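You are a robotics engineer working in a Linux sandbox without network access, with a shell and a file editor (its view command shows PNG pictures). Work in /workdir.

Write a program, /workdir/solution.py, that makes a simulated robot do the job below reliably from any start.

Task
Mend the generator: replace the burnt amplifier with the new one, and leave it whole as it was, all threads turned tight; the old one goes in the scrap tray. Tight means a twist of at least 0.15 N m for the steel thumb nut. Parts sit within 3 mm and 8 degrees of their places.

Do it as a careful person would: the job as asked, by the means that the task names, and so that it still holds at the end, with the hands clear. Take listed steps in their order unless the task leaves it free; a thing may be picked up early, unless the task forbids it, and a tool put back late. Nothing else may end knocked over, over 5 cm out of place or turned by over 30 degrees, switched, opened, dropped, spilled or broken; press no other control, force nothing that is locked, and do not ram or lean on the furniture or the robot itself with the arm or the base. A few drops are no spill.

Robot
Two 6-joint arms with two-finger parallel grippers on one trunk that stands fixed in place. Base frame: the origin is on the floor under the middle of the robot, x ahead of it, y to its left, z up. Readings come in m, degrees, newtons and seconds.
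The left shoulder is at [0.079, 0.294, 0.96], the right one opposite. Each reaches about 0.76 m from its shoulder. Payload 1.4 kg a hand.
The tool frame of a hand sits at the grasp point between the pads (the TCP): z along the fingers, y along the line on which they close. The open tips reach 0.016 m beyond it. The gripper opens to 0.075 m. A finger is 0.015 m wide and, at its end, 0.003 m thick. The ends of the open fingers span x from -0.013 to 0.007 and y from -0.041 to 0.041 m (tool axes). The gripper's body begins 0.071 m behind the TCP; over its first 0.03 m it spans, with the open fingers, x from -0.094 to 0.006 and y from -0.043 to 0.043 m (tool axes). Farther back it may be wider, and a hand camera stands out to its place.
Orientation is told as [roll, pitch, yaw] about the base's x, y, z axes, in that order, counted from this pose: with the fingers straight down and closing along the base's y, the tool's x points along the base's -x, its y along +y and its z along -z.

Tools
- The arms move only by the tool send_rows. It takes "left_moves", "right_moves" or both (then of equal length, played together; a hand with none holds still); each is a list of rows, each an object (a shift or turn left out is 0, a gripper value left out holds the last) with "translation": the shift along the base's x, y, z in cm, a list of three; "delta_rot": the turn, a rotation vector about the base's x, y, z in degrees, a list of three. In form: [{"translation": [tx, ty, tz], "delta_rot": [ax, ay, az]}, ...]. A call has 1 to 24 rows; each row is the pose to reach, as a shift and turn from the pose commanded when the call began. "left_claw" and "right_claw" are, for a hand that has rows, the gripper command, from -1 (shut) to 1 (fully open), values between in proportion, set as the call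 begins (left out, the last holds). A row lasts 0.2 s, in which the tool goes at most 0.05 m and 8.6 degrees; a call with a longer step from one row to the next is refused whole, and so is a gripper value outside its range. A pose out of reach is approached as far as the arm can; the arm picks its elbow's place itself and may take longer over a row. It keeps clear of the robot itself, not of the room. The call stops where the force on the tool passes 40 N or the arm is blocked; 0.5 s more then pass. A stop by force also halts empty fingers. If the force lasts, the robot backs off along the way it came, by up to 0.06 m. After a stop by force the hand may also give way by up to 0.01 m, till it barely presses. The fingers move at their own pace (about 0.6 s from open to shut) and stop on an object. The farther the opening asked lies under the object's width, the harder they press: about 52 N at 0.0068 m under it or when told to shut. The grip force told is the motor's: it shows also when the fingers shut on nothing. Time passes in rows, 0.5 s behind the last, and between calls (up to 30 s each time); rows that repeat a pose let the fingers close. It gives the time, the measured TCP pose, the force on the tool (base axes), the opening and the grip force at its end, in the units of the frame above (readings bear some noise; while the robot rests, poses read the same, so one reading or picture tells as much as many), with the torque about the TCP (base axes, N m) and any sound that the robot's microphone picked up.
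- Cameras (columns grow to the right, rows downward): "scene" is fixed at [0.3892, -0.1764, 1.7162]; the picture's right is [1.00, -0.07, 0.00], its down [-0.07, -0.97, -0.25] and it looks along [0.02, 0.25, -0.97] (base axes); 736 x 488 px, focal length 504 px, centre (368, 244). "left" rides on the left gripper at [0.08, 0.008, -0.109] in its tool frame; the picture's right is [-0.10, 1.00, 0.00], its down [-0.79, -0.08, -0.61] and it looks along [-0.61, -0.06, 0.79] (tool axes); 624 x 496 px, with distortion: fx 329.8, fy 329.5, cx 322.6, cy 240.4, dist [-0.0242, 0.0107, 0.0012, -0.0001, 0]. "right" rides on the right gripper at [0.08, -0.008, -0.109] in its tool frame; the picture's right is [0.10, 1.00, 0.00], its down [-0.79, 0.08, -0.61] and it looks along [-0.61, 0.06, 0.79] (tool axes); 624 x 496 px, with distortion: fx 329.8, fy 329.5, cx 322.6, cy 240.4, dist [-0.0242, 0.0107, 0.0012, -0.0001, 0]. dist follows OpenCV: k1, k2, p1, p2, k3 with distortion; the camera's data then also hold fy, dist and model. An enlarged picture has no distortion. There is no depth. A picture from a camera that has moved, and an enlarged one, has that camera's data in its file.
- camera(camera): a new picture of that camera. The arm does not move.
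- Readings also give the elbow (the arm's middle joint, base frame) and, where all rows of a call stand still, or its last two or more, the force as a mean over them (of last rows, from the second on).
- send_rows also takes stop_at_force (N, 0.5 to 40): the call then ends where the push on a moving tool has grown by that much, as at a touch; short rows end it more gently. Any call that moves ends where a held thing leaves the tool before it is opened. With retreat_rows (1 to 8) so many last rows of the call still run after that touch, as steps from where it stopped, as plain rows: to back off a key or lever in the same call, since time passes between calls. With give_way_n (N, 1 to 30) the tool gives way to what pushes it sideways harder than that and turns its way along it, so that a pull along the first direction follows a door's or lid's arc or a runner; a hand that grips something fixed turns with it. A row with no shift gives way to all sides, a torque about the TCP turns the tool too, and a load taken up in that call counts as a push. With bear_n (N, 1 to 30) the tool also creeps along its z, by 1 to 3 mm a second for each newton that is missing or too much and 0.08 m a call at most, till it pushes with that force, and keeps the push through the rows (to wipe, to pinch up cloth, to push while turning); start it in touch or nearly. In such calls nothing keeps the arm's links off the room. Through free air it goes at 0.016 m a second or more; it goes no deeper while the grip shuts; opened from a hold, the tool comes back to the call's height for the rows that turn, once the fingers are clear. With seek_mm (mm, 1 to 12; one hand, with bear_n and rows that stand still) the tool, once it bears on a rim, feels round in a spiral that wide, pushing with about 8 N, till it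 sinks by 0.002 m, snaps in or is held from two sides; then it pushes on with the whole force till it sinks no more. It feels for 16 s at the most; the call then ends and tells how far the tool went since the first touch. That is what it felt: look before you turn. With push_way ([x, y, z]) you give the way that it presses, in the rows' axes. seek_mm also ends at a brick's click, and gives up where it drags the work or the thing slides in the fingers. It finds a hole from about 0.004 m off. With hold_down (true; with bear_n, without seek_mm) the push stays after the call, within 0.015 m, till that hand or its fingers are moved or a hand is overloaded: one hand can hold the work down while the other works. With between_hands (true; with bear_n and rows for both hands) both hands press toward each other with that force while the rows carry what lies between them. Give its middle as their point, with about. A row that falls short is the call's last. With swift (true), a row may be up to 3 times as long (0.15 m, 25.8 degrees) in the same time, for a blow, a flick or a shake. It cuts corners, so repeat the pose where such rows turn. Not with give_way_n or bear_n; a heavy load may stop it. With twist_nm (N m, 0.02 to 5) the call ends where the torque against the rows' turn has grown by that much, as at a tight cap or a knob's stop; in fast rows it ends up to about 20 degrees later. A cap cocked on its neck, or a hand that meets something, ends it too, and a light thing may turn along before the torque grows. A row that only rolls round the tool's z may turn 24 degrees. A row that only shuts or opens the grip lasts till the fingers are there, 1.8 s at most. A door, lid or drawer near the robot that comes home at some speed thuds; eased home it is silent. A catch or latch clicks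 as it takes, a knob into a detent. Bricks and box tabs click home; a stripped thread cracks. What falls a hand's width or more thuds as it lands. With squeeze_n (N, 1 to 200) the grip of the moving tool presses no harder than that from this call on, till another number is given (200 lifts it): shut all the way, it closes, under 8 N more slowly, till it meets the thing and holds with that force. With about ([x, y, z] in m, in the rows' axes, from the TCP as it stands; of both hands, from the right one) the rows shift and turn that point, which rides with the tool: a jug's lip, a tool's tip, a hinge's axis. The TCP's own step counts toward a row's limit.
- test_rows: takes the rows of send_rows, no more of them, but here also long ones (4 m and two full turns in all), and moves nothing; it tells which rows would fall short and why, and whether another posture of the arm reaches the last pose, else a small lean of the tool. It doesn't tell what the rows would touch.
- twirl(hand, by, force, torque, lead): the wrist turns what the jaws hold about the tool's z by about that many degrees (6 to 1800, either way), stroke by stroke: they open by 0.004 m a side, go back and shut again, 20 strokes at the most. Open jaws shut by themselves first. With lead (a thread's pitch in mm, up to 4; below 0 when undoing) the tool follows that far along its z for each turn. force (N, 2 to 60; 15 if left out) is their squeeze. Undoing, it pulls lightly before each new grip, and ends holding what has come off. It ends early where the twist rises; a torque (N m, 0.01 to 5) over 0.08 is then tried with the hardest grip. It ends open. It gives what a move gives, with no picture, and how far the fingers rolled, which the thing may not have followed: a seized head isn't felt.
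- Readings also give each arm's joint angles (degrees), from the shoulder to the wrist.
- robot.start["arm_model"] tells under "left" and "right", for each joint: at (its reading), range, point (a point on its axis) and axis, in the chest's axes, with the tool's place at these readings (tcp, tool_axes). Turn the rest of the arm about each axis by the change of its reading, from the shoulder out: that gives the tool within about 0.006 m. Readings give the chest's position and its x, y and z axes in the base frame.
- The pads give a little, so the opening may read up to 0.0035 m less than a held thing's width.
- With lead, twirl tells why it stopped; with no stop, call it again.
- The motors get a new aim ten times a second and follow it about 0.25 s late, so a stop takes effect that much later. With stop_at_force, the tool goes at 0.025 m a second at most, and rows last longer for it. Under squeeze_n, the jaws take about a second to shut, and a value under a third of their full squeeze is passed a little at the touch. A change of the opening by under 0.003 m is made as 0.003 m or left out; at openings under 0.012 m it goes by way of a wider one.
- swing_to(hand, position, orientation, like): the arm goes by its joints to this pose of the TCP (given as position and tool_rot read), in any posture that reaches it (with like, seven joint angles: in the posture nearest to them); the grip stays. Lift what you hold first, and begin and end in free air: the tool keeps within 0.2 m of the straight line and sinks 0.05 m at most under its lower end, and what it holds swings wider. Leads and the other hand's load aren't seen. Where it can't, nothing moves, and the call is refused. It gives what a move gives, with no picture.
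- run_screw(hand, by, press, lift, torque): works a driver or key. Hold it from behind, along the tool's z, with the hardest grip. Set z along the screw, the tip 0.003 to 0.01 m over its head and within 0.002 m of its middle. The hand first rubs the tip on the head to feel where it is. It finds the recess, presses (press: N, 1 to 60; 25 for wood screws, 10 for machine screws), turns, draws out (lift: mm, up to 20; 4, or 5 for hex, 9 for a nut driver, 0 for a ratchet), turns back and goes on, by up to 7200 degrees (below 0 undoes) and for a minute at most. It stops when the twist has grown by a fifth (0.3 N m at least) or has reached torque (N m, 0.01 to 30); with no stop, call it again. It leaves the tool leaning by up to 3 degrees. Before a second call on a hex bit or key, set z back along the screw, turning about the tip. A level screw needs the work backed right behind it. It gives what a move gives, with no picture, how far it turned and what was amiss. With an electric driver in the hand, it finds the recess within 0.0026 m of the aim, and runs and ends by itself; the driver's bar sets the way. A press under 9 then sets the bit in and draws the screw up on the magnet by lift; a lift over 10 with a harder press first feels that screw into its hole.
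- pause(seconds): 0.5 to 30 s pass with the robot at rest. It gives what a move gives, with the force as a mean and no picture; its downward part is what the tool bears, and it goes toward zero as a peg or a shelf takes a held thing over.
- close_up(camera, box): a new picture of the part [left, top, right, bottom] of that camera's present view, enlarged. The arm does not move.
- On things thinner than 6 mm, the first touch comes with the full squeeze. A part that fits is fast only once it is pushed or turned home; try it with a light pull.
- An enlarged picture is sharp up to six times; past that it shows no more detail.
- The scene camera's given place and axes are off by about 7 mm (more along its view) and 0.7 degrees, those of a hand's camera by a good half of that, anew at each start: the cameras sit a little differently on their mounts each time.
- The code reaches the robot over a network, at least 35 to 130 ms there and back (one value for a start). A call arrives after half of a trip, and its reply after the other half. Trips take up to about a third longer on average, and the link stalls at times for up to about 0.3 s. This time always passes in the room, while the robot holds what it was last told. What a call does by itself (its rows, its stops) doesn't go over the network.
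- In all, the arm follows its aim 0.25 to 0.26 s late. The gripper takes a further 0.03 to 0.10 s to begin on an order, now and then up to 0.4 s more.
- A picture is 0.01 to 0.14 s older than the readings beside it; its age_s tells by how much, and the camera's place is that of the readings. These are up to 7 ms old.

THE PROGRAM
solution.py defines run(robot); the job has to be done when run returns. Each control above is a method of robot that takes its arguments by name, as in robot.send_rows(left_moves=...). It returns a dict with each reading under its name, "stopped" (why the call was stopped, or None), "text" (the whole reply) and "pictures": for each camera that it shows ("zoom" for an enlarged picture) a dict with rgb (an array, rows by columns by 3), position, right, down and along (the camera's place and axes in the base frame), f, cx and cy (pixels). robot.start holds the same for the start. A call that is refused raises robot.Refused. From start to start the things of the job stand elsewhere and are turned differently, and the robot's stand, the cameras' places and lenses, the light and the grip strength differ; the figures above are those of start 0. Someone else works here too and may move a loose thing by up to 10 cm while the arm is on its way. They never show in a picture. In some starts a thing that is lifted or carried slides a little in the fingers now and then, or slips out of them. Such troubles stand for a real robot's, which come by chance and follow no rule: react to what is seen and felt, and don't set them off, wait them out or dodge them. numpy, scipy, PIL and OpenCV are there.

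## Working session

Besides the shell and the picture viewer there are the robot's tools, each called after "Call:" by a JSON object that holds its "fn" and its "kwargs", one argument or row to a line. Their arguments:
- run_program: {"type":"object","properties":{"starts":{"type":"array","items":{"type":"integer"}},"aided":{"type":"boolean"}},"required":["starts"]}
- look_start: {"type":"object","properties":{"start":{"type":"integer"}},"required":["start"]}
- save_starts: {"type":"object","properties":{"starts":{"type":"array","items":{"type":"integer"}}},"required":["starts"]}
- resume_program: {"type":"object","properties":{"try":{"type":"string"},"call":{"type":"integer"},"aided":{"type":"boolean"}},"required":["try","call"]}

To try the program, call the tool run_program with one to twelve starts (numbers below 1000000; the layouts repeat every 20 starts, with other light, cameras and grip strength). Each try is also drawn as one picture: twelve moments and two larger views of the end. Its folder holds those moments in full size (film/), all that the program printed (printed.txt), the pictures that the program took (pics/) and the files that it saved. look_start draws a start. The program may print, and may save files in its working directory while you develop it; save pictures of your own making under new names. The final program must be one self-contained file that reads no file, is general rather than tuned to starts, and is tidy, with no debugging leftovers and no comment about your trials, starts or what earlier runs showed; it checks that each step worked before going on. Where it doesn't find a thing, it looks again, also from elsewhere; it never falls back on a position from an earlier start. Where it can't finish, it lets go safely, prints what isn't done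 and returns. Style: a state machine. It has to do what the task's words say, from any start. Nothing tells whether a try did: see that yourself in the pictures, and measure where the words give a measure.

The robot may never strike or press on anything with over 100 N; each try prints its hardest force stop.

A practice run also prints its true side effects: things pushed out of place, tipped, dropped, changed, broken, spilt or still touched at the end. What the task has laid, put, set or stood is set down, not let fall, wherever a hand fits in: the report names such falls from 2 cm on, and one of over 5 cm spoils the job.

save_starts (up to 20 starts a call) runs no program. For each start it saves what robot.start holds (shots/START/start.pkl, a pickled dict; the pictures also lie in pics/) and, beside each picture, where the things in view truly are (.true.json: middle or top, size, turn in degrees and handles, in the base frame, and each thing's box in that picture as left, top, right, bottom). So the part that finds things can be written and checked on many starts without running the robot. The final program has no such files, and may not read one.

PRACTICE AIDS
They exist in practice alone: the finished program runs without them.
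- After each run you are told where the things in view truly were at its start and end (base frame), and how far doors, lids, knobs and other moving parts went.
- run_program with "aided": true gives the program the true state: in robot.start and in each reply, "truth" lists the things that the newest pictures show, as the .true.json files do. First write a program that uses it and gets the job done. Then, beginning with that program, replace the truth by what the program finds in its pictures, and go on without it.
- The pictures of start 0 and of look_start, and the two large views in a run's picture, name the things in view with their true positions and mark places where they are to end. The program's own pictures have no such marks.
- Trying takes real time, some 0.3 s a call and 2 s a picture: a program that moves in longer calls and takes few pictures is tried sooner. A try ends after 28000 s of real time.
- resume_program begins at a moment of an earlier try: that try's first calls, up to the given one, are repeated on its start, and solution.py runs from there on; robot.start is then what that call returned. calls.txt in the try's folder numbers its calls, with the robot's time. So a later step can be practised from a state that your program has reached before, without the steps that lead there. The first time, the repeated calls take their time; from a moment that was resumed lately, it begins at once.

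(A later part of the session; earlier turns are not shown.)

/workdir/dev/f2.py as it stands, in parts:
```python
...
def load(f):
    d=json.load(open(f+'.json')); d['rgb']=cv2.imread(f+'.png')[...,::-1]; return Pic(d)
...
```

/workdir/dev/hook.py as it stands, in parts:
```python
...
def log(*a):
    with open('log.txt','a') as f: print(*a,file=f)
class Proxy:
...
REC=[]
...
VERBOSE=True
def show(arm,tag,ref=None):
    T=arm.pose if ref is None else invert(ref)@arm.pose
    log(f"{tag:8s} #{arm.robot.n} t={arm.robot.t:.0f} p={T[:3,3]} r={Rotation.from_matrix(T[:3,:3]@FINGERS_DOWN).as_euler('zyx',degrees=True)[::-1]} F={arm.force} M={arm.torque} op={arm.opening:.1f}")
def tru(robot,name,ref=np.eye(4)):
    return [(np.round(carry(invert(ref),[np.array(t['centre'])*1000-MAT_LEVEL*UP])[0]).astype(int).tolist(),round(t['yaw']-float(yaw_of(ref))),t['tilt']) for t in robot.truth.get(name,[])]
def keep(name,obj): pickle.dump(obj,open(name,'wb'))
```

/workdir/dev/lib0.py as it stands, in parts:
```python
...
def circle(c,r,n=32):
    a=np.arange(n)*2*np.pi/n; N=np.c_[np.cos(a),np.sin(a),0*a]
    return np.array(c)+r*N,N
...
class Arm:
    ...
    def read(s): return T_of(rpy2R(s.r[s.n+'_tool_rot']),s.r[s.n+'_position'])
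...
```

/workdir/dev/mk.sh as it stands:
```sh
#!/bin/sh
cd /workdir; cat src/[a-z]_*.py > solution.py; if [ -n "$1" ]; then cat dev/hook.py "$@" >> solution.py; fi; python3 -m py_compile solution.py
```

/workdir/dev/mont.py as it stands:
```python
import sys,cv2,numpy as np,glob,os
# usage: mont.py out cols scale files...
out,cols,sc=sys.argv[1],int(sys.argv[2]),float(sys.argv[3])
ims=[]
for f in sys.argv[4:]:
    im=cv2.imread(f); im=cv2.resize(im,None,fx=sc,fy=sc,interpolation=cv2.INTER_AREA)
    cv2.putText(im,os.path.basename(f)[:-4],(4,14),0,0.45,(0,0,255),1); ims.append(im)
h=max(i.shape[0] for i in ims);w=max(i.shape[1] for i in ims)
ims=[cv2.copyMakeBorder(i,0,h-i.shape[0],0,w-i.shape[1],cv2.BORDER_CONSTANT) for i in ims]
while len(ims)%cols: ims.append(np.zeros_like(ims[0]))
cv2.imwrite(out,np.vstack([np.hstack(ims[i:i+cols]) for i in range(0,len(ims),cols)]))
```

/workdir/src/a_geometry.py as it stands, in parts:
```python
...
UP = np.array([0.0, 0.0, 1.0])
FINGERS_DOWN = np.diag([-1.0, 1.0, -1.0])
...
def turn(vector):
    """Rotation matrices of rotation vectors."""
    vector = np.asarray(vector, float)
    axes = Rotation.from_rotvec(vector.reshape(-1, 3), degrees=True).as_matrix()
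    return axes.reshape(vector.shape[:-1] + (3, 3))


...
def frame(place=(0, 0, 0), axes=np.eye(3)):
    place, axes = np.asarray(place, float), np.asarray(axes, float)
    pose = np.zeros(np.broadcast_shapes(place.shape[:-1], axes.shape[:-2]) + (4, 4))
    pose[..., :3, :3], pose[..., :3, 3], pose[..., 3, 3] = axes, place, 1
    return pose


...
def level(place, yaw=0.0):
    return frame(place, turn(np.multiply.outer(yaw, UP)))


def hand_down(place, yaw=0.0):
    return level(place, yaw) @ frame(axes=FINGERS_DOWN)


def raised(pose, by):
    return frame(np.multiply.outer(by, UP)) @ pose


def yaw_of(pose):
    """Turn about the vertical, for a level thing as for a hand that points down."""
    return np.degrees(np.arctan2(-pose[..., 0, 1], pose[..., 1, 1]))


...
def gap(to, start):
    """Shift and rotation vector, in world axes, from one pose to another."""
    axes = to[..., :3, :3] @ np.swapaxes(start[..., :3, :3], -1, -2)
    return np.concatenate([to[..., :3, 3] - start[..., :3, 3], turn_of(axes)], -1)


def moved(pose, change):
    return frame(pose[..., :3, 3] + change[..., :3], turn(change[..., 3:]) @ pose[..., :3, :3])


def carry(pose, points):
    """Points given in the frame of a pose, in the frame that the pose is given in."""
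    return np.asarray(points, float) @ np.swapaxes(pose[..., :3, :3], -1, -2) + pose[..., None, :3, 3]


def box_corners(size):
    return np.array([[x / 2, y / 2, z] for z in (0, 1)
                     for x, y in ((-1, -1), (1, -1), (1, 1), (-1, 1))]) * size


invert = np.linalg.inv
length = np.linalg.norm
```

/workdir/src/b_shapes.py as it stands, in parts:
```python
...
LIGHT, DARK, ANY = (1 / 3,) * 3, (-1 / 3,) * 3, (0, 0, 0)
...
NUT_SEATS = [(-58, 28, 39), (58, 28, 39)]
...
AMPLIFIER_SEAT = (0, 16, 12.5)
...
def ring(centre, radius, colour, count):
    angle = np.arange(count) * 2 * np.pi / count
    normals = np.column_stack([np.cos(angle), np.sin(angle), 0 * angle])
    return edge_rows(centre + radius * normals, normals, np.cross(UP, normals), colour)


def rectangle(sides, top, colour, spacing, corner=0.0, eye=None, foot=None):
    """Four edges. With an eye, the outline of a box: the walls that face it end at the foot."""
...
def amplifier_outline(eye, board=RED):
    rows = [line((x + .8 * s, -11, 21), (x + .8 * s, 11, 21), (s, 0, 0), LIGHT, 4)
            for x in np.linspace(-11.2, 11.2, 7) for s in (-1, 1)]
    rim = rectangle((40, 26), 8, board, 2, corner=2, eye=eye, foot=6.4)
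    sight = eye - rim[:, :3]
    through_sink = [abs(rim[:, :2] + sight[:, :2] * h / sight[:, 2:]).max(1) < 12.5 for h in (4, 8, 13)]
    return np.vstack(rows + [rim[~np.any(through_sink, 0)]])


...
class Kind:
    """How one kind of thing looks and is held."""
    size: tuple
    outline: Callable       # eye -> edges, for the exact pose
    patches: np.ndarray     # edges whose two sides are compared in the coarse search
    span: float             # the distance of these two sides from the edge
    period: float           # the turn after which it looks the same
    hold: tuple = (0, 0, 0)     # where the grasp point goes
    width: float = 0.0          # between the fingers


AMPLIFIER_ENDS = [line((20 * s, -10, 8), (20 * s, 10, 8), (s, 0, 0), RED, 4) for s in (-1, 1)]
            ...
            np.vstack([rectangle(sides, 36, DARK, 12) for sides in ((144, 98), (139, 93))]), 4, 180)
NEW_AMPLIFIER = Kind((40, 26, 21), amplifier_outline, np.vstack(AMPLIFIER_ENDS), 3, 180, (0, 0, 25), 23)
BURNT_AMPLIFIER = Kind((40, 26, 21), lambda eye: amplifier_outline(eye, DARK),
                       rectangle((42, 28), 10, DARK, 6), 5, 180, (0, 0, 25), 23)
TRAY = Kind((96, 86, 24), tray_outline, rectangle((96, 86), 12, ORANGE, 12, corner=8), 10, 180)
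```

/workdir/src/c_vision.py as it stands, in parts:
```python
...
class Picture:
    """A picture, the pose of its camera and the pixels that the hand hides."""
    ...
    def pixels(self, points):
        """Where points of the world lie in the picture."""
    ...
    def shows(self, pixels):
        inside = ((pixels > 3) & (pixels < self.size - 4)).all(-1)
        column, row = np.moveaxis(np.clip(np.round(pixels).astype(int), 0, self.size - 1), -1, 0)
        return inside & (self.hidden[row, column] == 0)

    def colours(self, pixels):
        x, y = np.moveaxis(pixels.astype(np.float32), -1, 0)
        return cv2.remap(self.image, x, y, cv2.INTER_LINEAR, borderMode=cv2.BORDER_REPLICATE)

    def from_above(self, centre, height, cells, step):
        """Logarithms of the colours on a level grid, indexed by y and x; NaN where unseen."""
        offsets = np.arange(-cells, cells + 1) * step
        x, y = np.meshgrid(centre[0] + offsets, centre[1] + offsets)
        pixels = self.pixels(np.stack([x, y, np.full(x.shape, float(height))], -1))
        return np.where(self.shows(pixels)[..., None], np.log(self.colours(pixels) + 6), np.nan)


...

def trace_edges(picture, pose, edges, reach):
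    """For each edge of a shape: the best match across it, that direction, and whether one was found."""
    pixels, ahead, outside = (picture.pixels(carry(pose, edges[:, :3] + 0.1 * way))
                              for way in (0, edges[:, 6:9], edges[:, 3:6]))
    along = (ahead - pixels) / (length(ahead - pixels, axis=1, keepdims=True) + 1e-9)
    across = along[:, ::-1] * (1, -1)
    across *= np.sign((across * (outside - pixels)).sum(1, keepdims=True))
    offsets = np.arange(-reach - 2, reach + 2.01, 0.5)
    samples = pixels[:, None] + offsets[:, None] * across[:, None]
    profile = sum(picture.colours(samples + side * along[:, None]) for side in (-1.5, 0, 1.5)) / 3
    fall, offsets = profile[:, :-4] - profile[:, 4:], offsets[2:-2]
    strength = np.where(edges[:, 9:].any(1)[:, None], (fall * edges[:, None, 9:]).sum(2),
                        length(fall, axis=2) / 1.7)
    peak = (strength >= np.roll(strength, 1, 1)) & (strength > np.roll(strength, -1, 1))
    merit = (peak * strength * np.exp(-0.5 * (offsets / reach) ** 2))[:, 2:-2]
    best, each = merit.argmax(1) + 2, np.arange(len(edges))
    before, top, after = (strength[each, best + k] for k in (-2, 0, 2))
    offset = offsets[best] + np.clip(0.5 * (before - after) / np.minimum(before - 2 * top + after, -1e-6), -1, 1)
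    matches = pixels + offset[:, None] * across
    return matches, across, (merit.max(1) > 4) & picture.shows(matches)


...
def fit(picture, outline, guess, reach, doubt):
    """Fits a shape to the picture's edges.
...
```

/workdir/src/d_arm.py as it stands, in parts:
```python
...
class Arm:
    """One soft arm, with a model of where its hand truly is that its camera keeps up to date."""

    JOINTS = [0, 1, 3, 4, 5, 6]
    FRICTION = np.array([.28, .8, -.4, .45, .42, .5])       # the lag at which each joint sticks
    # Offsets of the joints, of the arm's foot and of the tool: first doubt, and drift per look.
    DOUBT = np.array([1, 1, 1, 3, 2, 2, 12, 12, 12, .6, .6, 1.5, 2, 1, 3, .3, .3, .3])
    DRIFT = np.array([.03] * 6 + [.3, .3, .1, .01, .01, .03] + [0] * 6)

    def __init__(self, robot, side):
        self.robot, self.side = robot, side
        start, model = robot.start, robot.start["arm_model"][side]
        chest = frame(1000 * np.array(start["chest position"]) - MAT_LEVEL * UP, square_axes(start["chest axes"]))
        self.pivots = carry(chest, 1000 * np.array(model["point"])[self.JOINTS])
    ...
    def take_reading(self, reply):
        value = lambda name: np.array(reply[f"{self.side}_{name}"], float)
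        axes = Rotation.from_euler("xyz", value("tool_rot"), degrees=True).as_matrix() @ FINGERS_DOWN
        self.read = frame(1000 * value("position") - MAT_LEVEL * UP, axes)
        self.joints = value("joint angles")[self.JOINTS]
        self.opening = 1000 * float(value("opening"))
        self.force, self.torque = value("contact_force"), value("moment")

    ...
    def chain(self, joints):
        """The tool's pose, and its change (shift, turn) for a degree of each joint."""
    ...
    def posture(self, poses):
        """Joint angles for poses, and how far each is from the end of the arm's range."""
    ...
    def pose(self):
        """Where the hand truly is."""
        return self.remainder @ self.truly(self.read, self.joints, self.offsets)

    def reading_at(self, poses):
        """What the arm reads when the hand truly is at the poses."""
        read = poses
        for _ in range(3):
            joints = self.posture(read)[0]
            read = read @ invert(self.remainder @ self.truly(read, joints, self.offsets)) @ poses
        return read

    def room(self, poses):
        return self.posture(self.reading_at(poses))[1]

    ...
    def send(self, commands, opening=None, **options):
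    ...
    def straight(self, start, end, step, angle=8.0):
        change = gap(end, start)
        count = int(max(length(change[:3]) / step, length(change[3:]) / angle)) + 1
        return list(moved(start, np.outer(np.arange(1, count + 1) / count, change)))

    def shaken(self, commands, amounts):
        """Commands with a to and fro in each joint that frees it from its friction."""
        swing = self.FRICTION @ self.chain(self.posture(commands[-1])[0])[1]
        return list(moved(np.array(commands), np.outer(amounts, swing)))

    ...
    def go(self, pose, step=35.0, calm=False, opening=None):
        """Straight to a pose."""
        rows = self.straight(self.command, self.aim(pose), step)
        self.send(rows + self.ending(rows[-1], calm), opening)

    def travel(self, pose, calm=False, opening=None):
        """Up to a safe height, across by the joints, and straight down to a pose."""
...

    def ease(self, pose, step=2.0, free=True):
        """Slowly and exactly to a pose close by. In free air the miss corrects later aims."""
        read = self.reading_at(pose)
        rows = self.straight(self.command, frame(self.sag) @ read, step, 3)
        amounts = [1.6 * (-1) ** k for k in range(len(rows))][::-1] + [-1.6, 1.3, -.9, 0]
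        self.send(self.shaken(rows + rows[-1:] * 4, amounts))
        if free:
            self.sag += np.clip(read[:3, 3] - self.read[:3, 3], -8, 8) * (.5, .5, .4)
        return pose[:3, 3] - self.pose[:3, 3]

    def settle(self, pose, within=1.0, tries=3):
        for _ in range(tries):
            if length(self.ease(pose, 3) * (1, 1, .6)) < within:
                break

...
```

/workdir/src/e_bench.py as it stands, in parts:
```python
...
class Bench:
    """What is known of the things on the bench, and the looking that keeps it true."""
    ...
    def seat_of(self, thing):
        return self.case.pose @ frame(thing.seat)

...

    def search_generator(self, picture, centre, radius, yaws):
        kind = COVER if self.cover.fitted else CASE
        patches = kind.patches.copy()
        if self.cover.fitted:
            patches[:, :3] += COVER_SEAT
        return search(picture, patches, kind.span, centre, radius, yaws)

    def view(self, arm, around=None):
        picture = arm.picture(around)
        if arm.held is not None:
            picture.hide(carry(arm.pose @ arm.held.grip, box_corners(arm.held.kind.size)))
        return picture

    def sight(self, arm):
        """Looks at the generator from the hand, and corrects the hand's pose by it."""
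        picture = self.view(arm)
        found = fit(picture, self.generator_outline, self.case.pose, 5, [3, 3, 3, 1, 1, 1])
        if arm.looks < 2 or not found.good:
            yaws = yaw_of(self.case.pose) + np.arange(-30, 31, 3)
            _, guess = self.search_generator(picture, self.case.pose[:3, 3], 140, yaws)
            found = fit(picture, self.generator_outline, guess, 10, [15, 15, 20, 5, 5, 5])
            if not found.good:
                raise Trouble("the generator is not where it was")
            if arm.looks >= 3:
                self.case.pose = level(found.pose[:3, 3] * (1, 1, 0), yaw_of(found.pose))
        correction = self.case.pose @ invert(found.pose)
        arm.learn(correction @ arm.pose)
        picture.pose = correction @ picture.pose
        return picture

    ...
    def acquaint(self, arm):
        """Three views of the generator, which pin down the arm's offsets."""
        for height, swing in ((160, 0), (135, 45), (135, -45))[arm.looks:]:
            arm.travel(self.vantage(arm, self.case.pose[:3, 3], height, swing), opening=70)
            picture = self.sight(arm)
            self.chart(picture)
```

Call:
{"fn": "resume_program", "kwargs": {
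  "try": "011_start15",
  "call": 305,
  "aided": true
}}

```text
start 15: the program ran to its end; ended at 610 s after 56 calls; force stops 0; side effects: none; picture: runs/013_start15/film.png
truly, at the start (base frame, m): generator cover middle [0.407, 0.088, 0.79], turned -45.0 degrees; amplifier middle [0.543, 0.113, 0.756], turned 109.0 degrees; steel thumb nut middle [0.385, 0.149, 0.792], turned -45.0 degrees; steel thumb nut middle [0.467, 0.067, 0.792], turned -45.0 degrees; ribbed knob middle [0.366, 0.09, 0.794], turned -45.0 degrees; ribbed knob middle [0.408, 0.047, 0.794], turned -45.0 degrees; scrap tray top [0.615, -0.064, 0.75], turned 135.0 degrees; generator case middle [0.407, 0.088, 0.771], turned -45.0 degrees; repair work board middle [0.421, 0.103, 0.747], turned -45.0 degrees; scrap tray middle [0.615, -0.064, 0.758], turned -45.0 degrees; generator leaflet middle [0.652, 0.261, 0.873], turned -46.0 degrees; folded club t-shirt middle [0.232, 0.567, 0.771], turned -44.0 degrees; folded club t-shirt middle [0.235, 0.576, 0.75], turned -46.0 degrees
truly, at the end (base frame, m): generator cover middle [0.277, 0.251, 0.754], turned -45.0 degrees; amplifier middle [0.543, 0.113, 0.756], turned 109.0 degrees; steel thumb nut middle [0.475, 0.255, 0.759], turned 49.0 degrees; steel thumb nut middle [0.551, -0.034, 0.759], turned -46.0 degrees; ribbed knob middle [0.269, 0.114, 0.754], turned -45.0 degrees; ribbed knob middle [0.231, 0.152, 0.754], turned -45.0 degrees; scrap tray top [0.615, -0.064, 0.75], turned 135.0 degrees; generator case middle [0.407, 0.089, 0.771], turned -45.0 degrees; repair work board middle [0.421, 0.102, 0.747], turned -45.0 degrees; folded club t-shirt middle [0.232, 0.567, 0.771], turned -44.0 degrees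; folded club t-shirt middle [0.235, 0.576, 0.75], turned -46.0 degrees; generator leaflet middle [0.652, 0.261, 0.873], turned -46.0 degrees; scrap tray middle [0.615, -0.064, 0.758], turned -45.0 degrees
```

```bash
cd /workdir; cut -c1-220 runs/013_start15/log.txt
```

```text
lay      #4 t=532 p=[-207.25   31.61   35.9 ] r=[ 0.45 -1.39  2.01] F=[ 0.8 -0.6 -1.2] M=[ 0.04  0.02 -0.03] op=46.8
lay      #5 t=533 p=[-206.83   32.03   31.7 ] r=[ 0.55 -1.38  2.11] F=[ 0.  -0.2 -0.8] M=[ 0.01 -0.01  0.02] op=46.8
lay      #6 t=535 p=[-207.54   30.62   27.2 ] r=[ 0.33 -0.89  2.1 ] F=[ 1.5 -0.8 -1.9] M=[-0.03  0.01 -0.02] op=46.8
lay      #7 t=537 p=[-206.76   32.1    23.6 ] r=[ 0.55 -1.48  2.11] F=[ 0.8 -1.8 -1.9] M=[0.02 0.01 0.  ] op=46.8
  look l #10 surprise [ 2.92  1.34  0.02  1.64 -0.38 -2.45]
  look l #12 surprise [-1.83 -1.56 -0.21  0.   -0.07 -0.32]
  look l #14 surprise [-0.26  0.58 -0.59  0.2  -0.08  0.4 ]
  look l #16 surprise [-0.03 -0.61  0.23 -0.16  0.01 -0.24]
  look l #20 surprise [ 0.28  0.49 -0.22  0.12 -0.03  0.07]
  look l #24 surprise [ 0.39  0.23  0.09 -0.04 -0.01  0.02]
at       #24 t=564 p=[ 0.01 16.07 38.12] r=[ 0.44 -1.05 -0.13] F=[ 0.1  0.2 -1.2] M=[-0.01 -0.01  0.01] op=41.8
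grip     #25 t=565 p=[-0.15 16.44 38.12] r=[ 0.4  -1.   -0.06] F=[ 1.4 -0.5  1.4] M=[-0.01  0.05  0.  ] op=23.0
pull6    #28 t=566 p=[-0.5  16.23 38.42] r=[ 0.4  -1.   -0.07] F=[ 0.8 -1.  -2.7] M=[0.03 0.07 0.  ] op=23.0
pull12   #29 t=568 p=[-1.21 15.81 38.93] r=[ 0.29 -0.8  -0.07] F=[ 0.9  0.1 -5. ] M=[ 0.04  0.06 -0.03] op=23.0
pull18   #30 t=569 p=[-1.42 15.89 39.23] r=[ 0.29 -0.8  -0.07] F=[ 0.2  0.3 -6.9] M=[-0.04 -0.03  0.04] op=23.0
pull24   #31 t=571 p=[-1.12 15.46 41.84] r=[ 0.29 -0.5  -0.07] F=[-2.   1.4 -7.9] M=[-0.03 -0.02 -0.04] op=23.0
   !! 32 heard: pop
pull30   #32 t=572 p=[-3.18 15.03 58.94] r=[ 0.18 -0.   -0.07] F=[-0.2  0.5 -2.3] M=[-0.05 -0.01 -0.03] op=23.0
[([-1, 15, 75], 0, 1)] [([0, 0, 25], 0, 0)]
laid     #37 t=582 p=[-116.56   -8.59   24.55] r=[ 0.82 -1.77 -0.14] F=[-0.6 -0.4  2.2] M=[-0.02  0.02 -0.03] op=23.0
  look l #43 surprise [-0.18 -0.42  0.57 -0.04 -0.07 -0.01]
  look l #47 surprise [-0.29  0.82  0.26 -0.08 -0.04 -0.12]
  look l #50 surprise [ 0.39 -0.47 -0.18  0.21  0.04  0.12]
```

```bash
cd /workdir && P=runs/013_start15/pics; ls $P | grep zoom.png | tr '\n' ' '; python3 dev/mont.py view/m.png 3 1 $(ls $P/*zoom.png | tail -8)
```

```text
351_zoom.png 377_zoom.png 385_zoom.png 392_zoom.png 395_zoom.png 399_zoom.png 404_zoom.png 407_zoom.png 
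```

View /workdir/view/m.png

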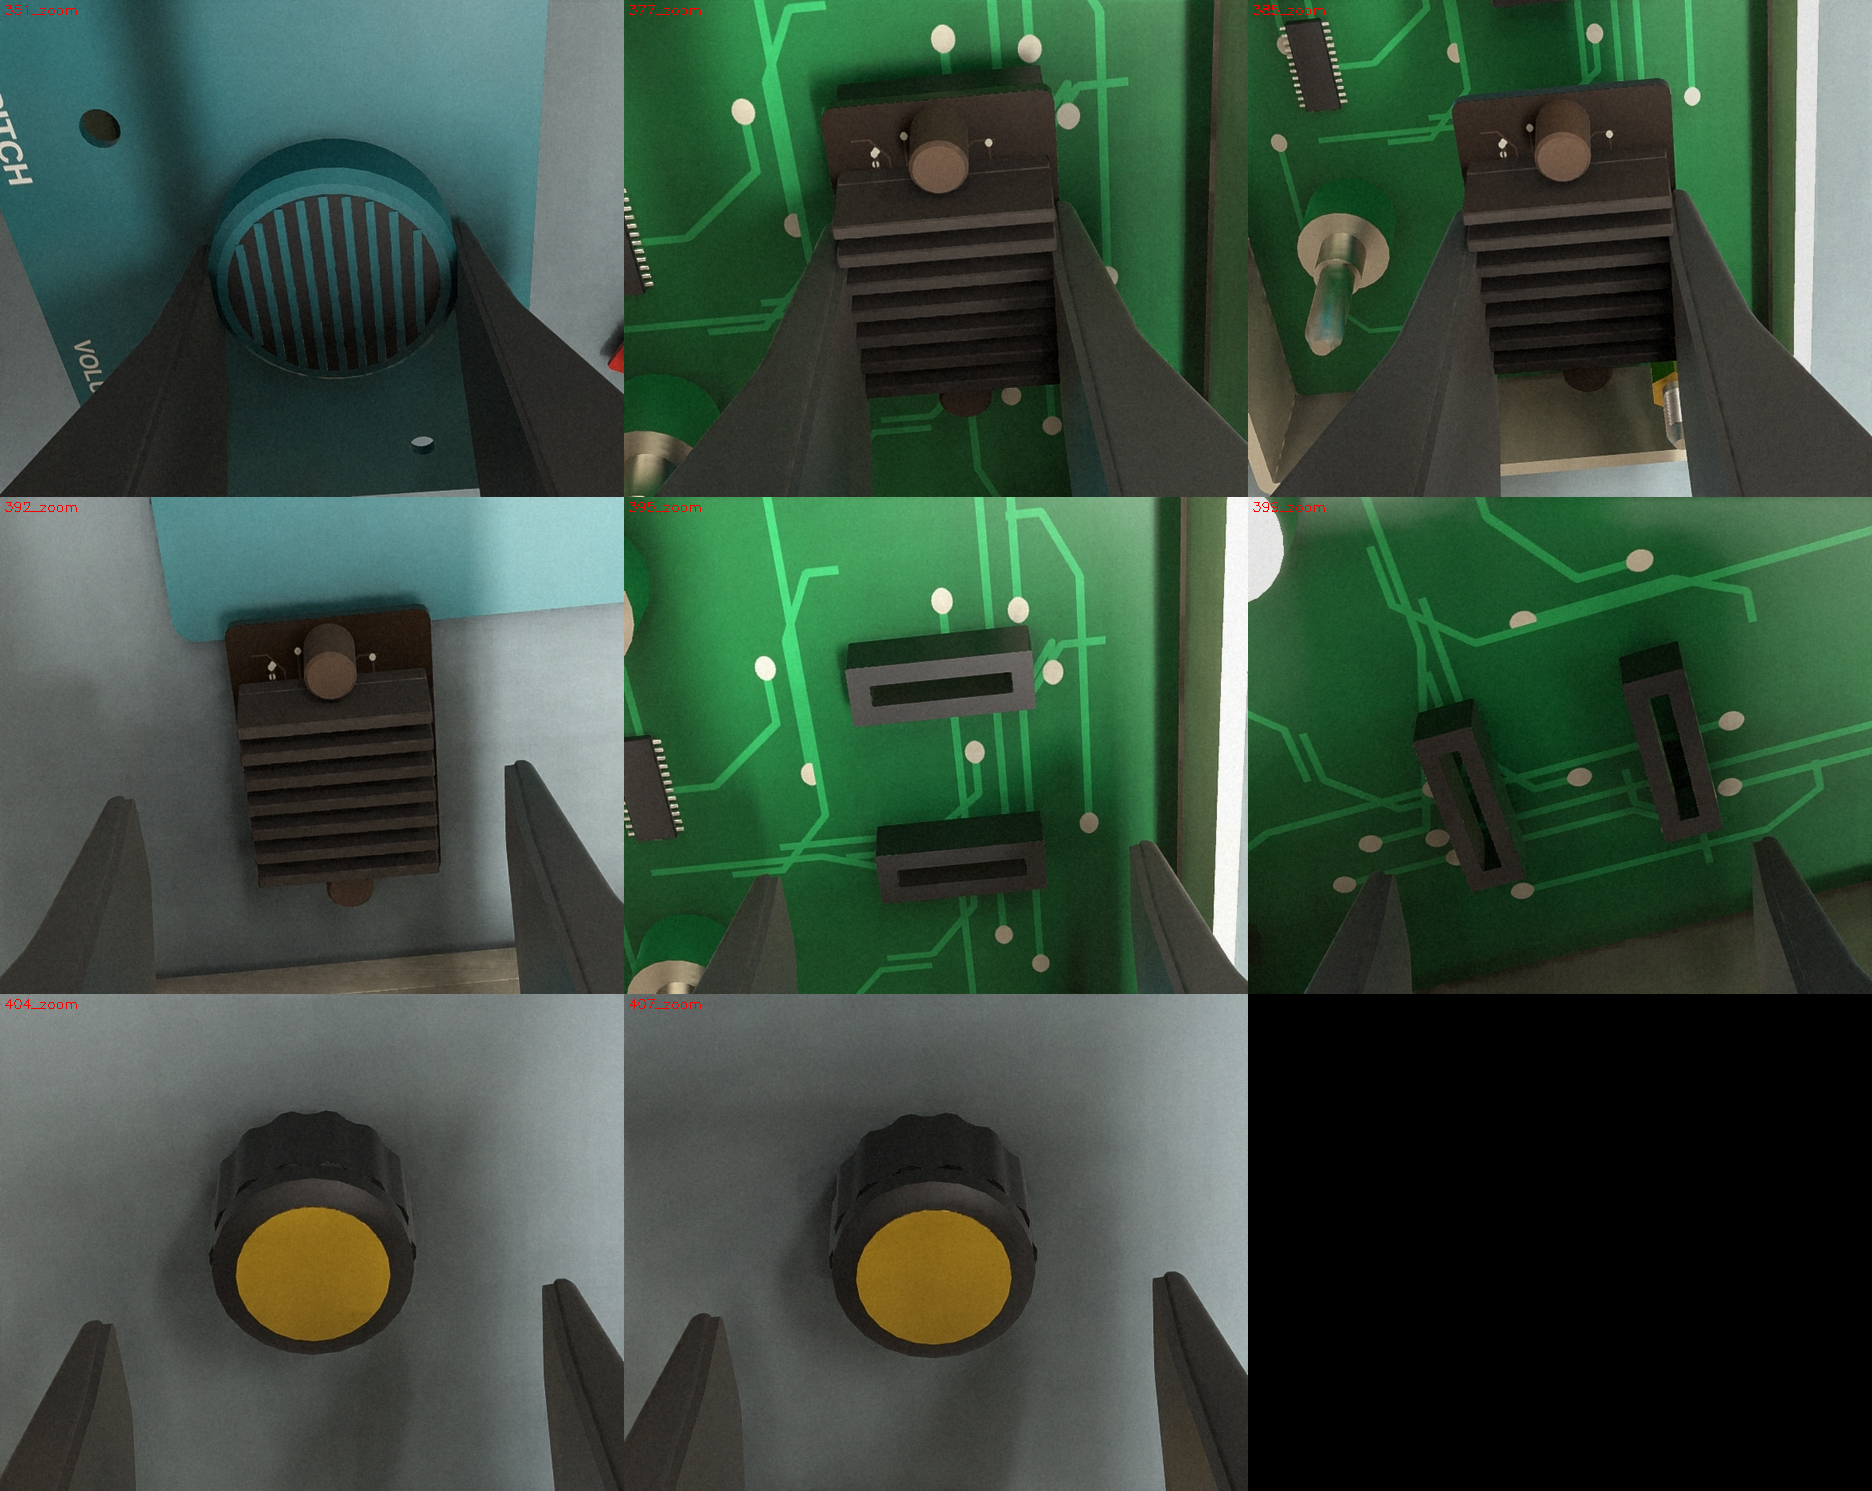

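```bash
cd /workdir && cat > dev/env.py <<'EOF'
import glob
for f in sorted(glob.glob('/workdir/src/[a-z]_*.py')): exec(compile(open(f).read(),f,'exec'))
exec(open('/workdir/dev/hook.py').read())
def pic_of(d):
    p=Picture.__new__(Picture); p.__dict__.update(d); return p
def drawfit(p,outline,pose,sc=1,text=''):
    im=np.clip((p.image[...,::-1]/255)**.7*255,0,255).astype(np.uint8).copy(); im[p.hidden>0]//=2
    im=cv2.resize(im,None,fx=sc,fy=sc)
    e=outline(carry(invert(pose),p.pose[None,:3,3])[0]); g=max(1,.25*p.focal[0]/length(p.pose[:3,3]-pose[:3,3]))
    m,a,f=trace_edges(p,pose,e,2*g); px=p.pixels(carry(pose,e[:,:3])); r=((px-m)*a).sum(1)
    for u,ok,rr in zip(px,f,r):
        if abs(u).max()<3000: cv2.circle(im,tuple(np.round(((u+.5)*sc-.5)*16).astype(int)),24,(0,255,0) if ok and abs(rr)<g else (0,0,255),-1,cv2.LINE_AA,4)
    cv2.putText(im,text,(4,16),0,.55,(0,255,255),1,cv2.LINE_AA)
    return im
def sheet(ims,cols,name='view/m.png',sc=1):
    h=max(i.shape[0] for i in ims);w=max(i.shape[1] for i in ims)
    ims=[np.pad(i,((0,h-i.shape[0]),(0,w-i.shape[1]),(0,0))) for i in ims]; ims+=[ims[0]*0]*(-len(ims)%cols)
    cv2.imwrite(name,cv2.resize(np.vstack([np.hstack(ims[i:i+cols]) for i in range(0,len(ims),cols)]),None,fx=sc,fy=sc,interpolation=cv2.INTER_AREA))
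def rectified(p,ref,z,half=30,s=8):
    g=(np.arange(int(2*half*s))+.5)/s-half
    P=np.stack(np.broadcast_arrays(g[None,:],-g[:,None],float(z)),-1)
    im=np.clip((p.colours(p.pixels(carry(ref,P)))[...,::-1]/255)**.6*255,0,255).astype(np.uint8).copy()
    for k in range(-int(half//5)*5,int(half)+1,5):
        q=int((k+half)*s); im[q-1:q,::6]=(0,255,255); im[::6,q-1:q]=(0,255,255)
    return im
EOF
cat > dev/t2.py <<'EOF'
exec(open('dev/env.py').read())
P=[(n,pic_of(d),T) for n,d,T in pickle.load(open('runs/013_start15/pics.pkl','rb'))]
G=level((407,88.5,0),-45); ims=[]
for i in (1,2):
    n,p,T=P[i]; f=fit(p,BURNT_AMPLIFIER.outline,G@frame(AMPLIFIER_SEAT),1.5,[2,2,2,2,2,2]); print(n,f.matched,f.seen,gap(invert(G)@f.pose,np.eye(4))); ims.append(drawfit(p,BURNT_AMPLIFIER.outline,f.pose))
grip=invert(T)@f.pose
n,p,T=P[3]; f=fit(p,BURNT_AMPLIFIER.outline,T@grip,1.5,[2,2,2,2,2,2]); print(n,f.matched,gap(invert(T)@f.pose,frame(axes=FINGERS_DOWN)),gap(grip,frame(axes=FINGERS_DOWN))); ims.append(drawfit(p,BURNT_AMPLIFIER.outline,f.pose))
for i,c in ((7,(-116,-79,0)),(8,(-170,-79,0))):
    n,p,T=P[i]; f=fit(p,knob_outline,G@frame(c),4,[10,10,10,.3,.3,.1]); print(n,f.matched,gap(invert(G)@f.pose,np.eye(4)))
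ims+= [rectified(P[5][1],G@frame((0,16,0)),18,24,10),rectified(P[6][1],G@frame((0,16,0)),18,24,10),rectified(P[2][1],G@frame((0,16,0)),20.5,24,10)]
sheet(ims,3)
R=pickle.load(open('runs/013_start15/rec.pkl','rb'))
class Rb: start=pickle.load(open('shots/15/start.pkl','rb'))
A=Arm(Rb,'left')
for n,s,c,r,q,F,M,op,T in R:
    if 24<=n<=33:
        S=A.chain(q)[1]; dq=np.linalg.solve(S.T,gap(c,r)); tau=np.degrees(S[:,:3])@F/1000+S[:,3:]@M
        print(n,dq,tau)
EOF
python3 dev/t2.py
```

```text
burnt seated 0.6666666666666666 0.9493670886075949 [ 0.02 16.52 12.74 -0.1  -0.07 -0.37]
burnt seated z 0.7848101265822784 1.0 [ 0.39 16.58 12.22  0.07 -0.21 -0.46]
burnt held 0.7974683544303798 [ 1.19  0.18 24.93  0.06  1.51  0.2 ] [ 0.29 -0.14 25.97  0.33  0.89  0.37]
knob 1.0 [-116.39  -78.92   -1.09   -0.     -0.01    0.  ]
knob 1.0 [-170.26  -78.54   -1.14   -0.01   -0.      0.  ]
25 [ 0.06  1.79 -0.28 -0.48 -0.18  0.14] [-0.1  -0.76 -0.74 -0.26  0.02 -0.02]
28 [ 0.07  1.36 -0.82  0.53 -0.15  0.13] [ 0.19  0.92  0.17 -0.31 -0.1   0.01]
29 [ 0.06  0.75 -1.11  1.2  -0.09  0.12] [-0.19  1.88  0.77 -0.29  0.07 -0.06]
30 [ 0.07  0.21 -1.54  2.17 -0.09  0.14] [-0.19  2.62  1.26 -0.31  0.01  0.02]
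31 [-0.02 -0.43 -1.22  2.21 -0.16  0.05] [-0.05  3.45  2.31  0.25 -0.02 -0.03]
32 [-0.01  0.62 -0.48 -0.09 -0.17  0.06] [-0.11  0.92  0.55 -0.02  0.01 -0.04]
33 [-0.02  1.02  0.22 -0.67 -0.26  0.05] [-0.01  0.7   1.24  0.82 -0.    0.03]
```

View /workdir/view/m.png

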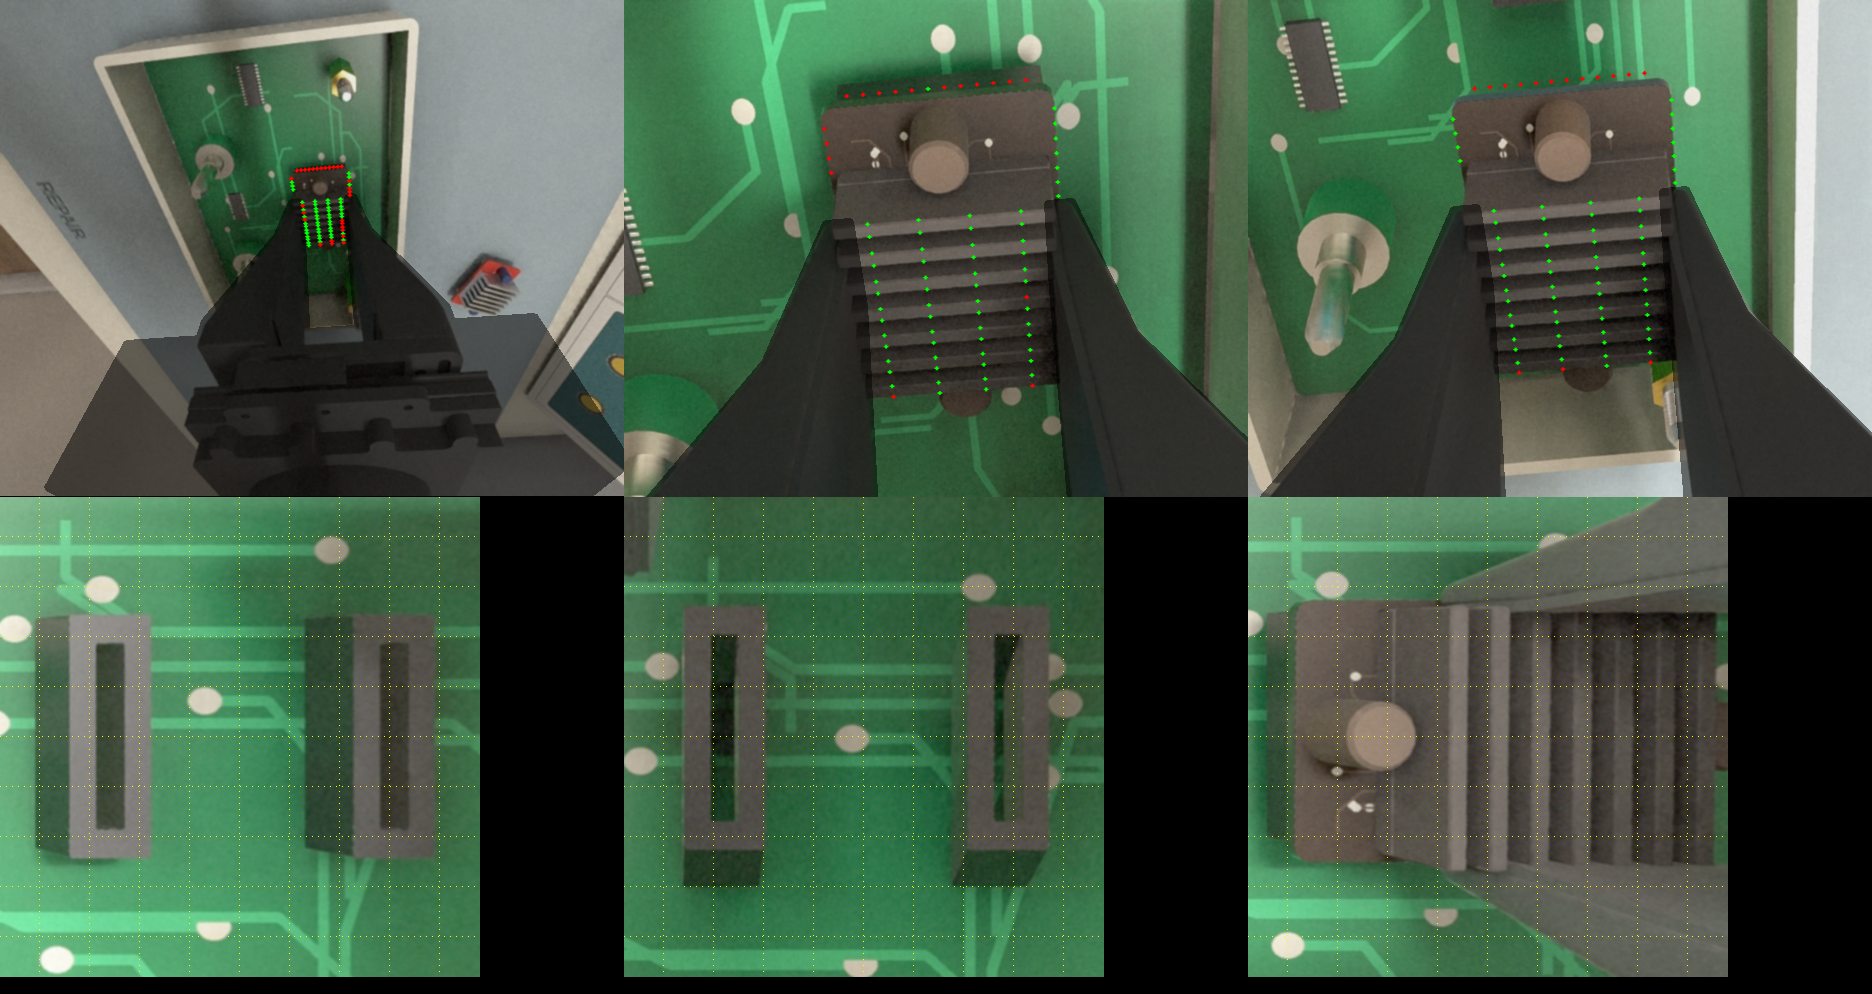

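```bash
cd /workdir && python3 - <<'EOF'
p='src/c_vision.py'; s=open(p).read()
a=s.index("    def from_above("); b=s.index("def trace_edges(")
s=s[:a]+'''    def squarely(self, points):
        """Logarithms of the colours at a grid of points; NaN where they are not in view."""
        pixels = self.pixels(points)
        return np.where(self.shows(pixels)[..., None], np.log(self.colours(pixels) + 6), np.nan)


def grid(cells, step):
    """Level points round the origin, indexed by y and x."""
    offsets = np.arange(-cells, cells + 1) * float(step)
    return np.stack([*np.meshgrid(offsets, offsets), np.zeros((len(offsets),) * 2)], -1)


def search(picture, patches, span, around, radius, yaws, allowed=None):
    """Slides and turns a shape in the plane of a pose; gives the best score and the pose for it."""
    step = span / 2
    cells = int(radius / step)
    border = int((length(patches[:, :2], axis=1).max() + span) / step) + 2
    planes = {z: picture.squarely(carry(around, grid(cells + border, step) + z * UP)) for z in set(patches[:, 2])}
    layers = {key: planes[key[0]] @ np.float32(key[1:] if any(key[1:]) else LIGHT)
              for key in {(row[2], *row[9:]) for row in patches}}
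    places = grid(cells, step)
    barred = 0 if allowed is None else 2.0 * ~allowed(carry(around, places))
    best = (-np.inf, around)
    for yaw in yaws:
        sides = [np.round((patches[:, :3] + s * span * patches[:, 3:6]) @ turn(yaw * UP).T / step)
                 .astype(int)[:, :2] + border for s in (-1, 1)]
        total = np.zeros(places.shape[:2], np.float32)
        for row, *pair in zip(patches, *sides):
            inner, outer = (layers[(row[2], *row[9:])][y:y + len(places), x:x + len(places)] for x, y in pair)
            contrast = inner - outer if row[9:].any() else abs(inner - outer)
            total += np.nan_to_num(np.tanh(2.5 * contrast), copy=False)
        total = total / len(patches) - barred
        cell = np.unravel_index(total.argmax(), total.shape)
        if total[cell] > best[0]:
            best = (total[cell], around @ level(places[cell], yaw))
    return best


'''+s[b:]
open(p,'w').write(s)
p='src/e_bench.py'; s=open(p).read()
s=s.replace("def search_generator(self, picture, centre, radius, yaws):","def search_generator(self, picture, around, radius, yaws):").replace("kind.span, centre, radius","kind.span, around, radius")
s=s.replace("""            yaws = yaw_of(self.case.pose) + np.arange(-30, 31, 3)
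            _, guess = self.search_generator(picture, self.case.pose[:3, 3], 140, yaws)
""","""            _, guess = self.search_generator(picture, self.case.pose, 140, range(-30, 31, 3))
""")
s+='''    # ---- loose and held things

    def match(self, picture, kind, guess, doubt):
        """Fits a thing. An amplifier's fins repeat, so its neighbouring positions are tried too."""
        starts = (0, -2, 2, -4, 4) if kind.period == 180 and kind.width else (0,)
        fits = [fit(picture, kind.outline, guess @ frame((x, 0, 0)), kind.reach, doubt) for x in starts]
        return max(fits, key=lambda found: found.matched)

    def locate(self, arm, thing, radius):
        """Measures a loose thing that lies within the radius of its last known place."""
        kind, guess = thing.kind, thing.pose
        picture = self.view(arm)
        yaws = np.arange(-kind.period / 2, kind.period / 2, 6) if kind.period else [0]
        guess = search(picture, kind.patches, kind.span, guess, radius, yaws)[1]
        picture = self.view(arm, carry(guess, box_corners(kind.size)))
        found = self.match(picture, kind, guess, [5, 5, 3, .7, .7, 6 if kind.period else .01])
        if found.good:
            thing.pose = found.pose
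        return found.good

    def regard(self, arm):
        """Measures how the held thing sits in the fingers."""
        kind, guess = arm.held.kind, arm.pose @ arm.held.grip
        picture = arm.picture(carry(guess, box_corners(np.add(kind.size, (12, 12, 0)))))
        doubt = [3, 3, 3, 2, 2, 2 if kind.period else .01]
        found = self.match(picture, kind, guess, doubt)
        if not found.good:
            guess = search(picture, kind.patches, kind.span, guess, 15, [0])[1]
            found = self.match(picture, kind, guess, np.multiply(doubt, 3))
        if found.good:
            arm.held.grip = invert(arm.pose) @ found.pose
        return found.good


'''
s=s.replace("            self.chart(picture)\n\n\n","            self.chart(picture)\n\n")
open(p,'w').write(s)
p='src/b_shapes.py'; s=open(p).read()
s=s.replace("""    rim = rectangle((40, 26), 8, board, 2, corner=2, eye=eye, foot=6.4)
    sight = eye - rim[:, :3]
    through_sink = [abs(rim[:, :2] + sight[:, :2] * h / sight[:, 2:]).max(1) < 12.5 for h in (4, 8, 13)]
    return np.vstack(rows + [rim[~np.any(through_sink, 0)]])""",
"""    low = np.vstack([rectangle((40, 26), 9, board, 2, corner=2, eye=eye, foot=7.2)]
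                    + [ring((x, 0, 18), 3, ANY, 12) for x in (-16.2, 16.2)])
    sight = (eye - low[:, :3]) / (eye[2] - low[:, 2:3])
    behind_sink = [abs(low[:, :2] + sight[:, :2] * share * (21 - low[:, 2:3])).max(1) < 12.5
                   for share in (.3, .6, 1)]
    return np.vstack(rows + [low[~np.any(behind_sink, 0)]])""")
s=s.replace("    width: float = 0.0          # between the fingers\n","    width: float = 0.0          # between the fingers\n    reach: float = 3.0          # how far from a guess its edges are looked for\n")
s=s.replace("3, 180, (0, 0, 25), 23)","3, 180, (0, 0, 26), 23, 1.5)").replace("5, 180, (0, 0, 25), 23)","5, 180, (0, 0, 26), 23, 1.5)")
open(p,'w').write(s)
p='src/d_arm.py'; s=open(p).read()
s=s.replace("    # Offsets of the joints,","    STIFFNESS = np.radians([80, 80, 80, 10, 10, 10])        # N m for a degree\n    # Offsets of the joints,")
s=s.replace('''    def ease(self, pose, step=2.0, free=True):
        """Slowly and exactly to a pose close by. In free air the miss corrects later aims."""
        read = self.reading_at(pose)
        rows = self.straight(self.command, frame(self.sag) @ read, step, 3)
        amounts = [1.6 * (-1) ** k for k in range(len(rows))][::-1] + [-1.6, 1.3, -.9, 0]
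        self.send(self.shaken(rows + rows[-1:] * 4, amounts))
        if free:
''','''    def give(self, pose, force):
        """By how much a command has to lie beyond a pose for the hand to push down with that force."""
        slopes = self.chain(self.posture(pose)[0])[1]
        return (-force * np.degrees(slopes[:, 2]) / 1000 / self.STIFFNESS) @ slopes

    def ease(self, pose, step=2.0, force=None):
        """Slowly and exactly to a pose close by.

        With a force the hand is meant to bear on something there. In free air the miss corrects
        later aims.
        """
        read = self.reading_at(pose)
        goal = moved(frame(self.sag) @ read, self.give(read, force or 0))
        rows = self.straight(self.command, goal, step, 3)
        amounts = [1.6 * (-1) ** k for k in range(len(rows))][::-1] + [-1.6, 1.3, -.9, 0]
        self.send(self.shaken(rows + rows[-1:] * 4, amounts))
        if force is None:
''')
open(p,'w').write(s)
EOF
cat > dev/x2.py <<'EOF'
def dev_take(B,L,t,rel,op):
    L.travel(raised(t.pose@rel,55),True,op); log('locate',t.name,B.locate(L,t,30),gap(invert(B.case.pose)@t.pose,np.eye(4)))
    L.settle(raised(t.pose@rel,22),2); log('locate',t.name,B.locate(L,t,6),gap(invert(B.case.pose)@t.pose,np.eye(4)))
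    L.settle(t.pose@rel); t.grip=invert(L.pose)@t.pose; L.grip(0); show(L,'took',B.case.pose); L.held=t
    L.go(raised(L.pose,30),15,True); g0=t.grip; log('regard',B.regard(L),gap(g0,invert(rel)),gap(t.grip,invert(rel)))
def dev_align(B,L,t,h,off=(0,0,0)):
    goal=lambda:raised(B.seat_of(t)@frame(off),h)@invert(t.grip)
    for i in range(4):
        B.sight(L); e=goal()[:3,3]-L.pose[:3,3]
        if length(e[:2])<.4 and abs(e[2])<1.5: break
        L.ease(goal())
    log('  aligned',i,e)
def part(B,L,t,tag):
    log(f'{tag} #{L.robot.n}',gap(invert(B.seat_of(t))@L.pose@t.grip,np.eye(4)),'F',L.force,'op',L.opening)
def dev_try(B,L,t,entry,offs,P):
    L.travel(raised(B.seat_of(t),entry+8)@invert(t.grip),True); B.sight(L); B.regard(L)
    for off in offs:
        dev_align(B,L,t,entry+3,off); T=B.seat_of(t)@frame(off)
        L.ease(raised(T,entry-1)@invert(t.grip),2,0); L.ease(raised(T,entry-3)@invert(t.grip),2,3); B.sight(L); part(B,L,t,f'off {off}')
        if off is not offs[-1]: L.ease(raised(T,entry+5)@invert(t.grip),4,-1)
def run(robot):
    global VERBOSE; VERBOSE=False
    robot=Proxy(robot); now=robot.start; robot.start=pickle.load(open('/workdir/shots/15/start.pkl','rb'))
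    L=Arm(robot,'left'); L.take_reading(now); L.command=L.read
    B=Bench(robot,[L]); B.chart=lambda p:None; B.case.pose=G=level((407,88.5,0),-45)
    for t in [B.cover,*B.knobs,*B.nuts]: t.fitted=False
    P=[]
    def shot(n,pose,size): L.picture(); P.append((n,L.picture(carry(pose,box_corners(size))),L.pose))
    try:
        T=G@hand_down((-210,30,30),yaw_of(L.pose)+45); L.travel(T); L.ease(raised(T,-20),4,0)
        L.grip(70); B.acquaint(L)
        K=G@hand_down((0,16,12.5+26),0)
        L.travel(raised(K,30),True,42); B.sight(L); L.settle(raised(K,18)); L.settle(K); L.grip(0)
        L.ease(K,5,-12); show(L,'pull',G)
        T=G@hand_down((-30,-105,26),0); L.travel(raised(T,12),True); L.ease(T,3,2); L.grip(42)
        t=B.new; t.pose=level((543,113,0),109-180)
        rel=hand_down(t.kind.hold)@frame(axes=turn((0,-17,0))); 
        if L.room(t.pose@rel)<0: rel=hand_down(t.kind.hold)@frame(axes=turn((0,17,0)))
        log('room',L.room(t.pose@rel),L.room(raised(t.pose@rel,79)))
        dev_take(B,L,t,rel,42); shot('new held',L.pose@t.grip,(50,40,21))
        T=G@level((50,-105,0)); L.travel(raised(T,12)@invert(t.grip),True); L.ease(T@invert(t.grip),3,2); L.grip(42); L.held=None; t.pose=T
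        dev_take(B,L,t,hand_down(t.kind.hold),42); shot('new held',L.pose@t.grip,(50,40,21))
        dev_try(B,L,t,7,[(2,0,0),(-1.2,0,0),(0,2.2,0),(0,-1.3,0),(.6,0,0),(0,0,0)],P)
        for f in (5,8,11,14,18):
            L.ease(B.seat_of(t)@invert(t.grip),4,f); part(B,L,t,f'push {f}')
        L.ease(B.seat_of(t)@invert(t.grip),8,0); L.grip(42); L.held=None; t.fitted=True
        for yaw in (0,70,-70):
            L.travel(G@hand_down((0,16,62),yaw),True); B.sight(L); P.append(('new seated',L.picture(carry(B.seat_of(t),box_corners((44,30,21)))),L.pose))
        log(tru(robot,'amplifier',G),tru(robot,'generator case',G))
        t=B.cover; t.pose=G@level((-207,22,0)); dev_take(B,L,t,hand_down(t.kind.hold),68)
        dev_try(B,L,t,15,[(2.5,0,0),(0,1.7,0),(-1.2,0,0),(0,0,0)],P)
        L.ease(B.seat_of(t)@invert(t.grip),2,3); part(B,L,t,'down'); L.grip(68); L.held=None; t.fitted=True
        L.go(raised(L.pose,40)); B.sight(L); log(tru(robot,'generator cover',G),tru(robot,'generator case',G))
        for i in (0,1):
            L.travel(G@hand_down(np.add(NUT_SEATS[i],(0,0,35)),0),True,40); B.sight(L); P.append(('stud',L.picture(carry(B.seat_of(B.nuts[i]),box_corners((20,20,14)))),L.pose))
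        for t,c,offs in zip(B.knobs,((-116,-79,0),(-170,-79,0)),([(2.5,0,0),(0,1.7,0),(-1.2,0,0),(0,0,0)],[(0,0,0)])):
            t.pose=G@level(c); dev_take(B,L,t,hand_down(t.kind.hold,20),38); shot('knob held',L.pose@t.grip,(34,34,17))
            dev_try(B,L,t,11,offs,P)
            for f in (2,5,8,11,14,18):
                L.ease(B.seat_of(t)@invert(t.grip),4,f); part(B,L,t,f'push {f}')
            L.ease(B.seat_of(t)@invert(t.grip),8,0); L.grip(38); L.held=None; t.fitted=True
            L.go(raised(L.pose,25)); B.sight(L); P.append(('knob seated',L.picture(carry(B.seat_of(t),box_corners((30,30,17)))),L.pose)); log(tru(robot,'ribbed knob',G))
    finally:
        keep('pics.pkl',[(n,p.__dict__,T) for n,p,T in P]); keep('rec.pkl',REC); keep('arm.pkl',{k:v for k,v in L.__dict__.items() if k not in('robot','whole_view','held')})
EOF
dev/mk.sh dev/x2.py; python3 dev/t2.py | head -3
```

```text
burnt seated 0.7157894736842105 0.9693877551020408 [-0.26 16.81 13.03  0.29  0.06  0.05]
burnt seated z 0.711340206185567 0.9897959183673469 [-0.21 16.48 12.84 -0.12  0.22 -0.55]
burnt held 0.826530612244898 [ 0.2   0.06 26.01  0.49  0.83  0.46] [ 0.88 -0.24 25.34  0.53  1.32  0.47]
```

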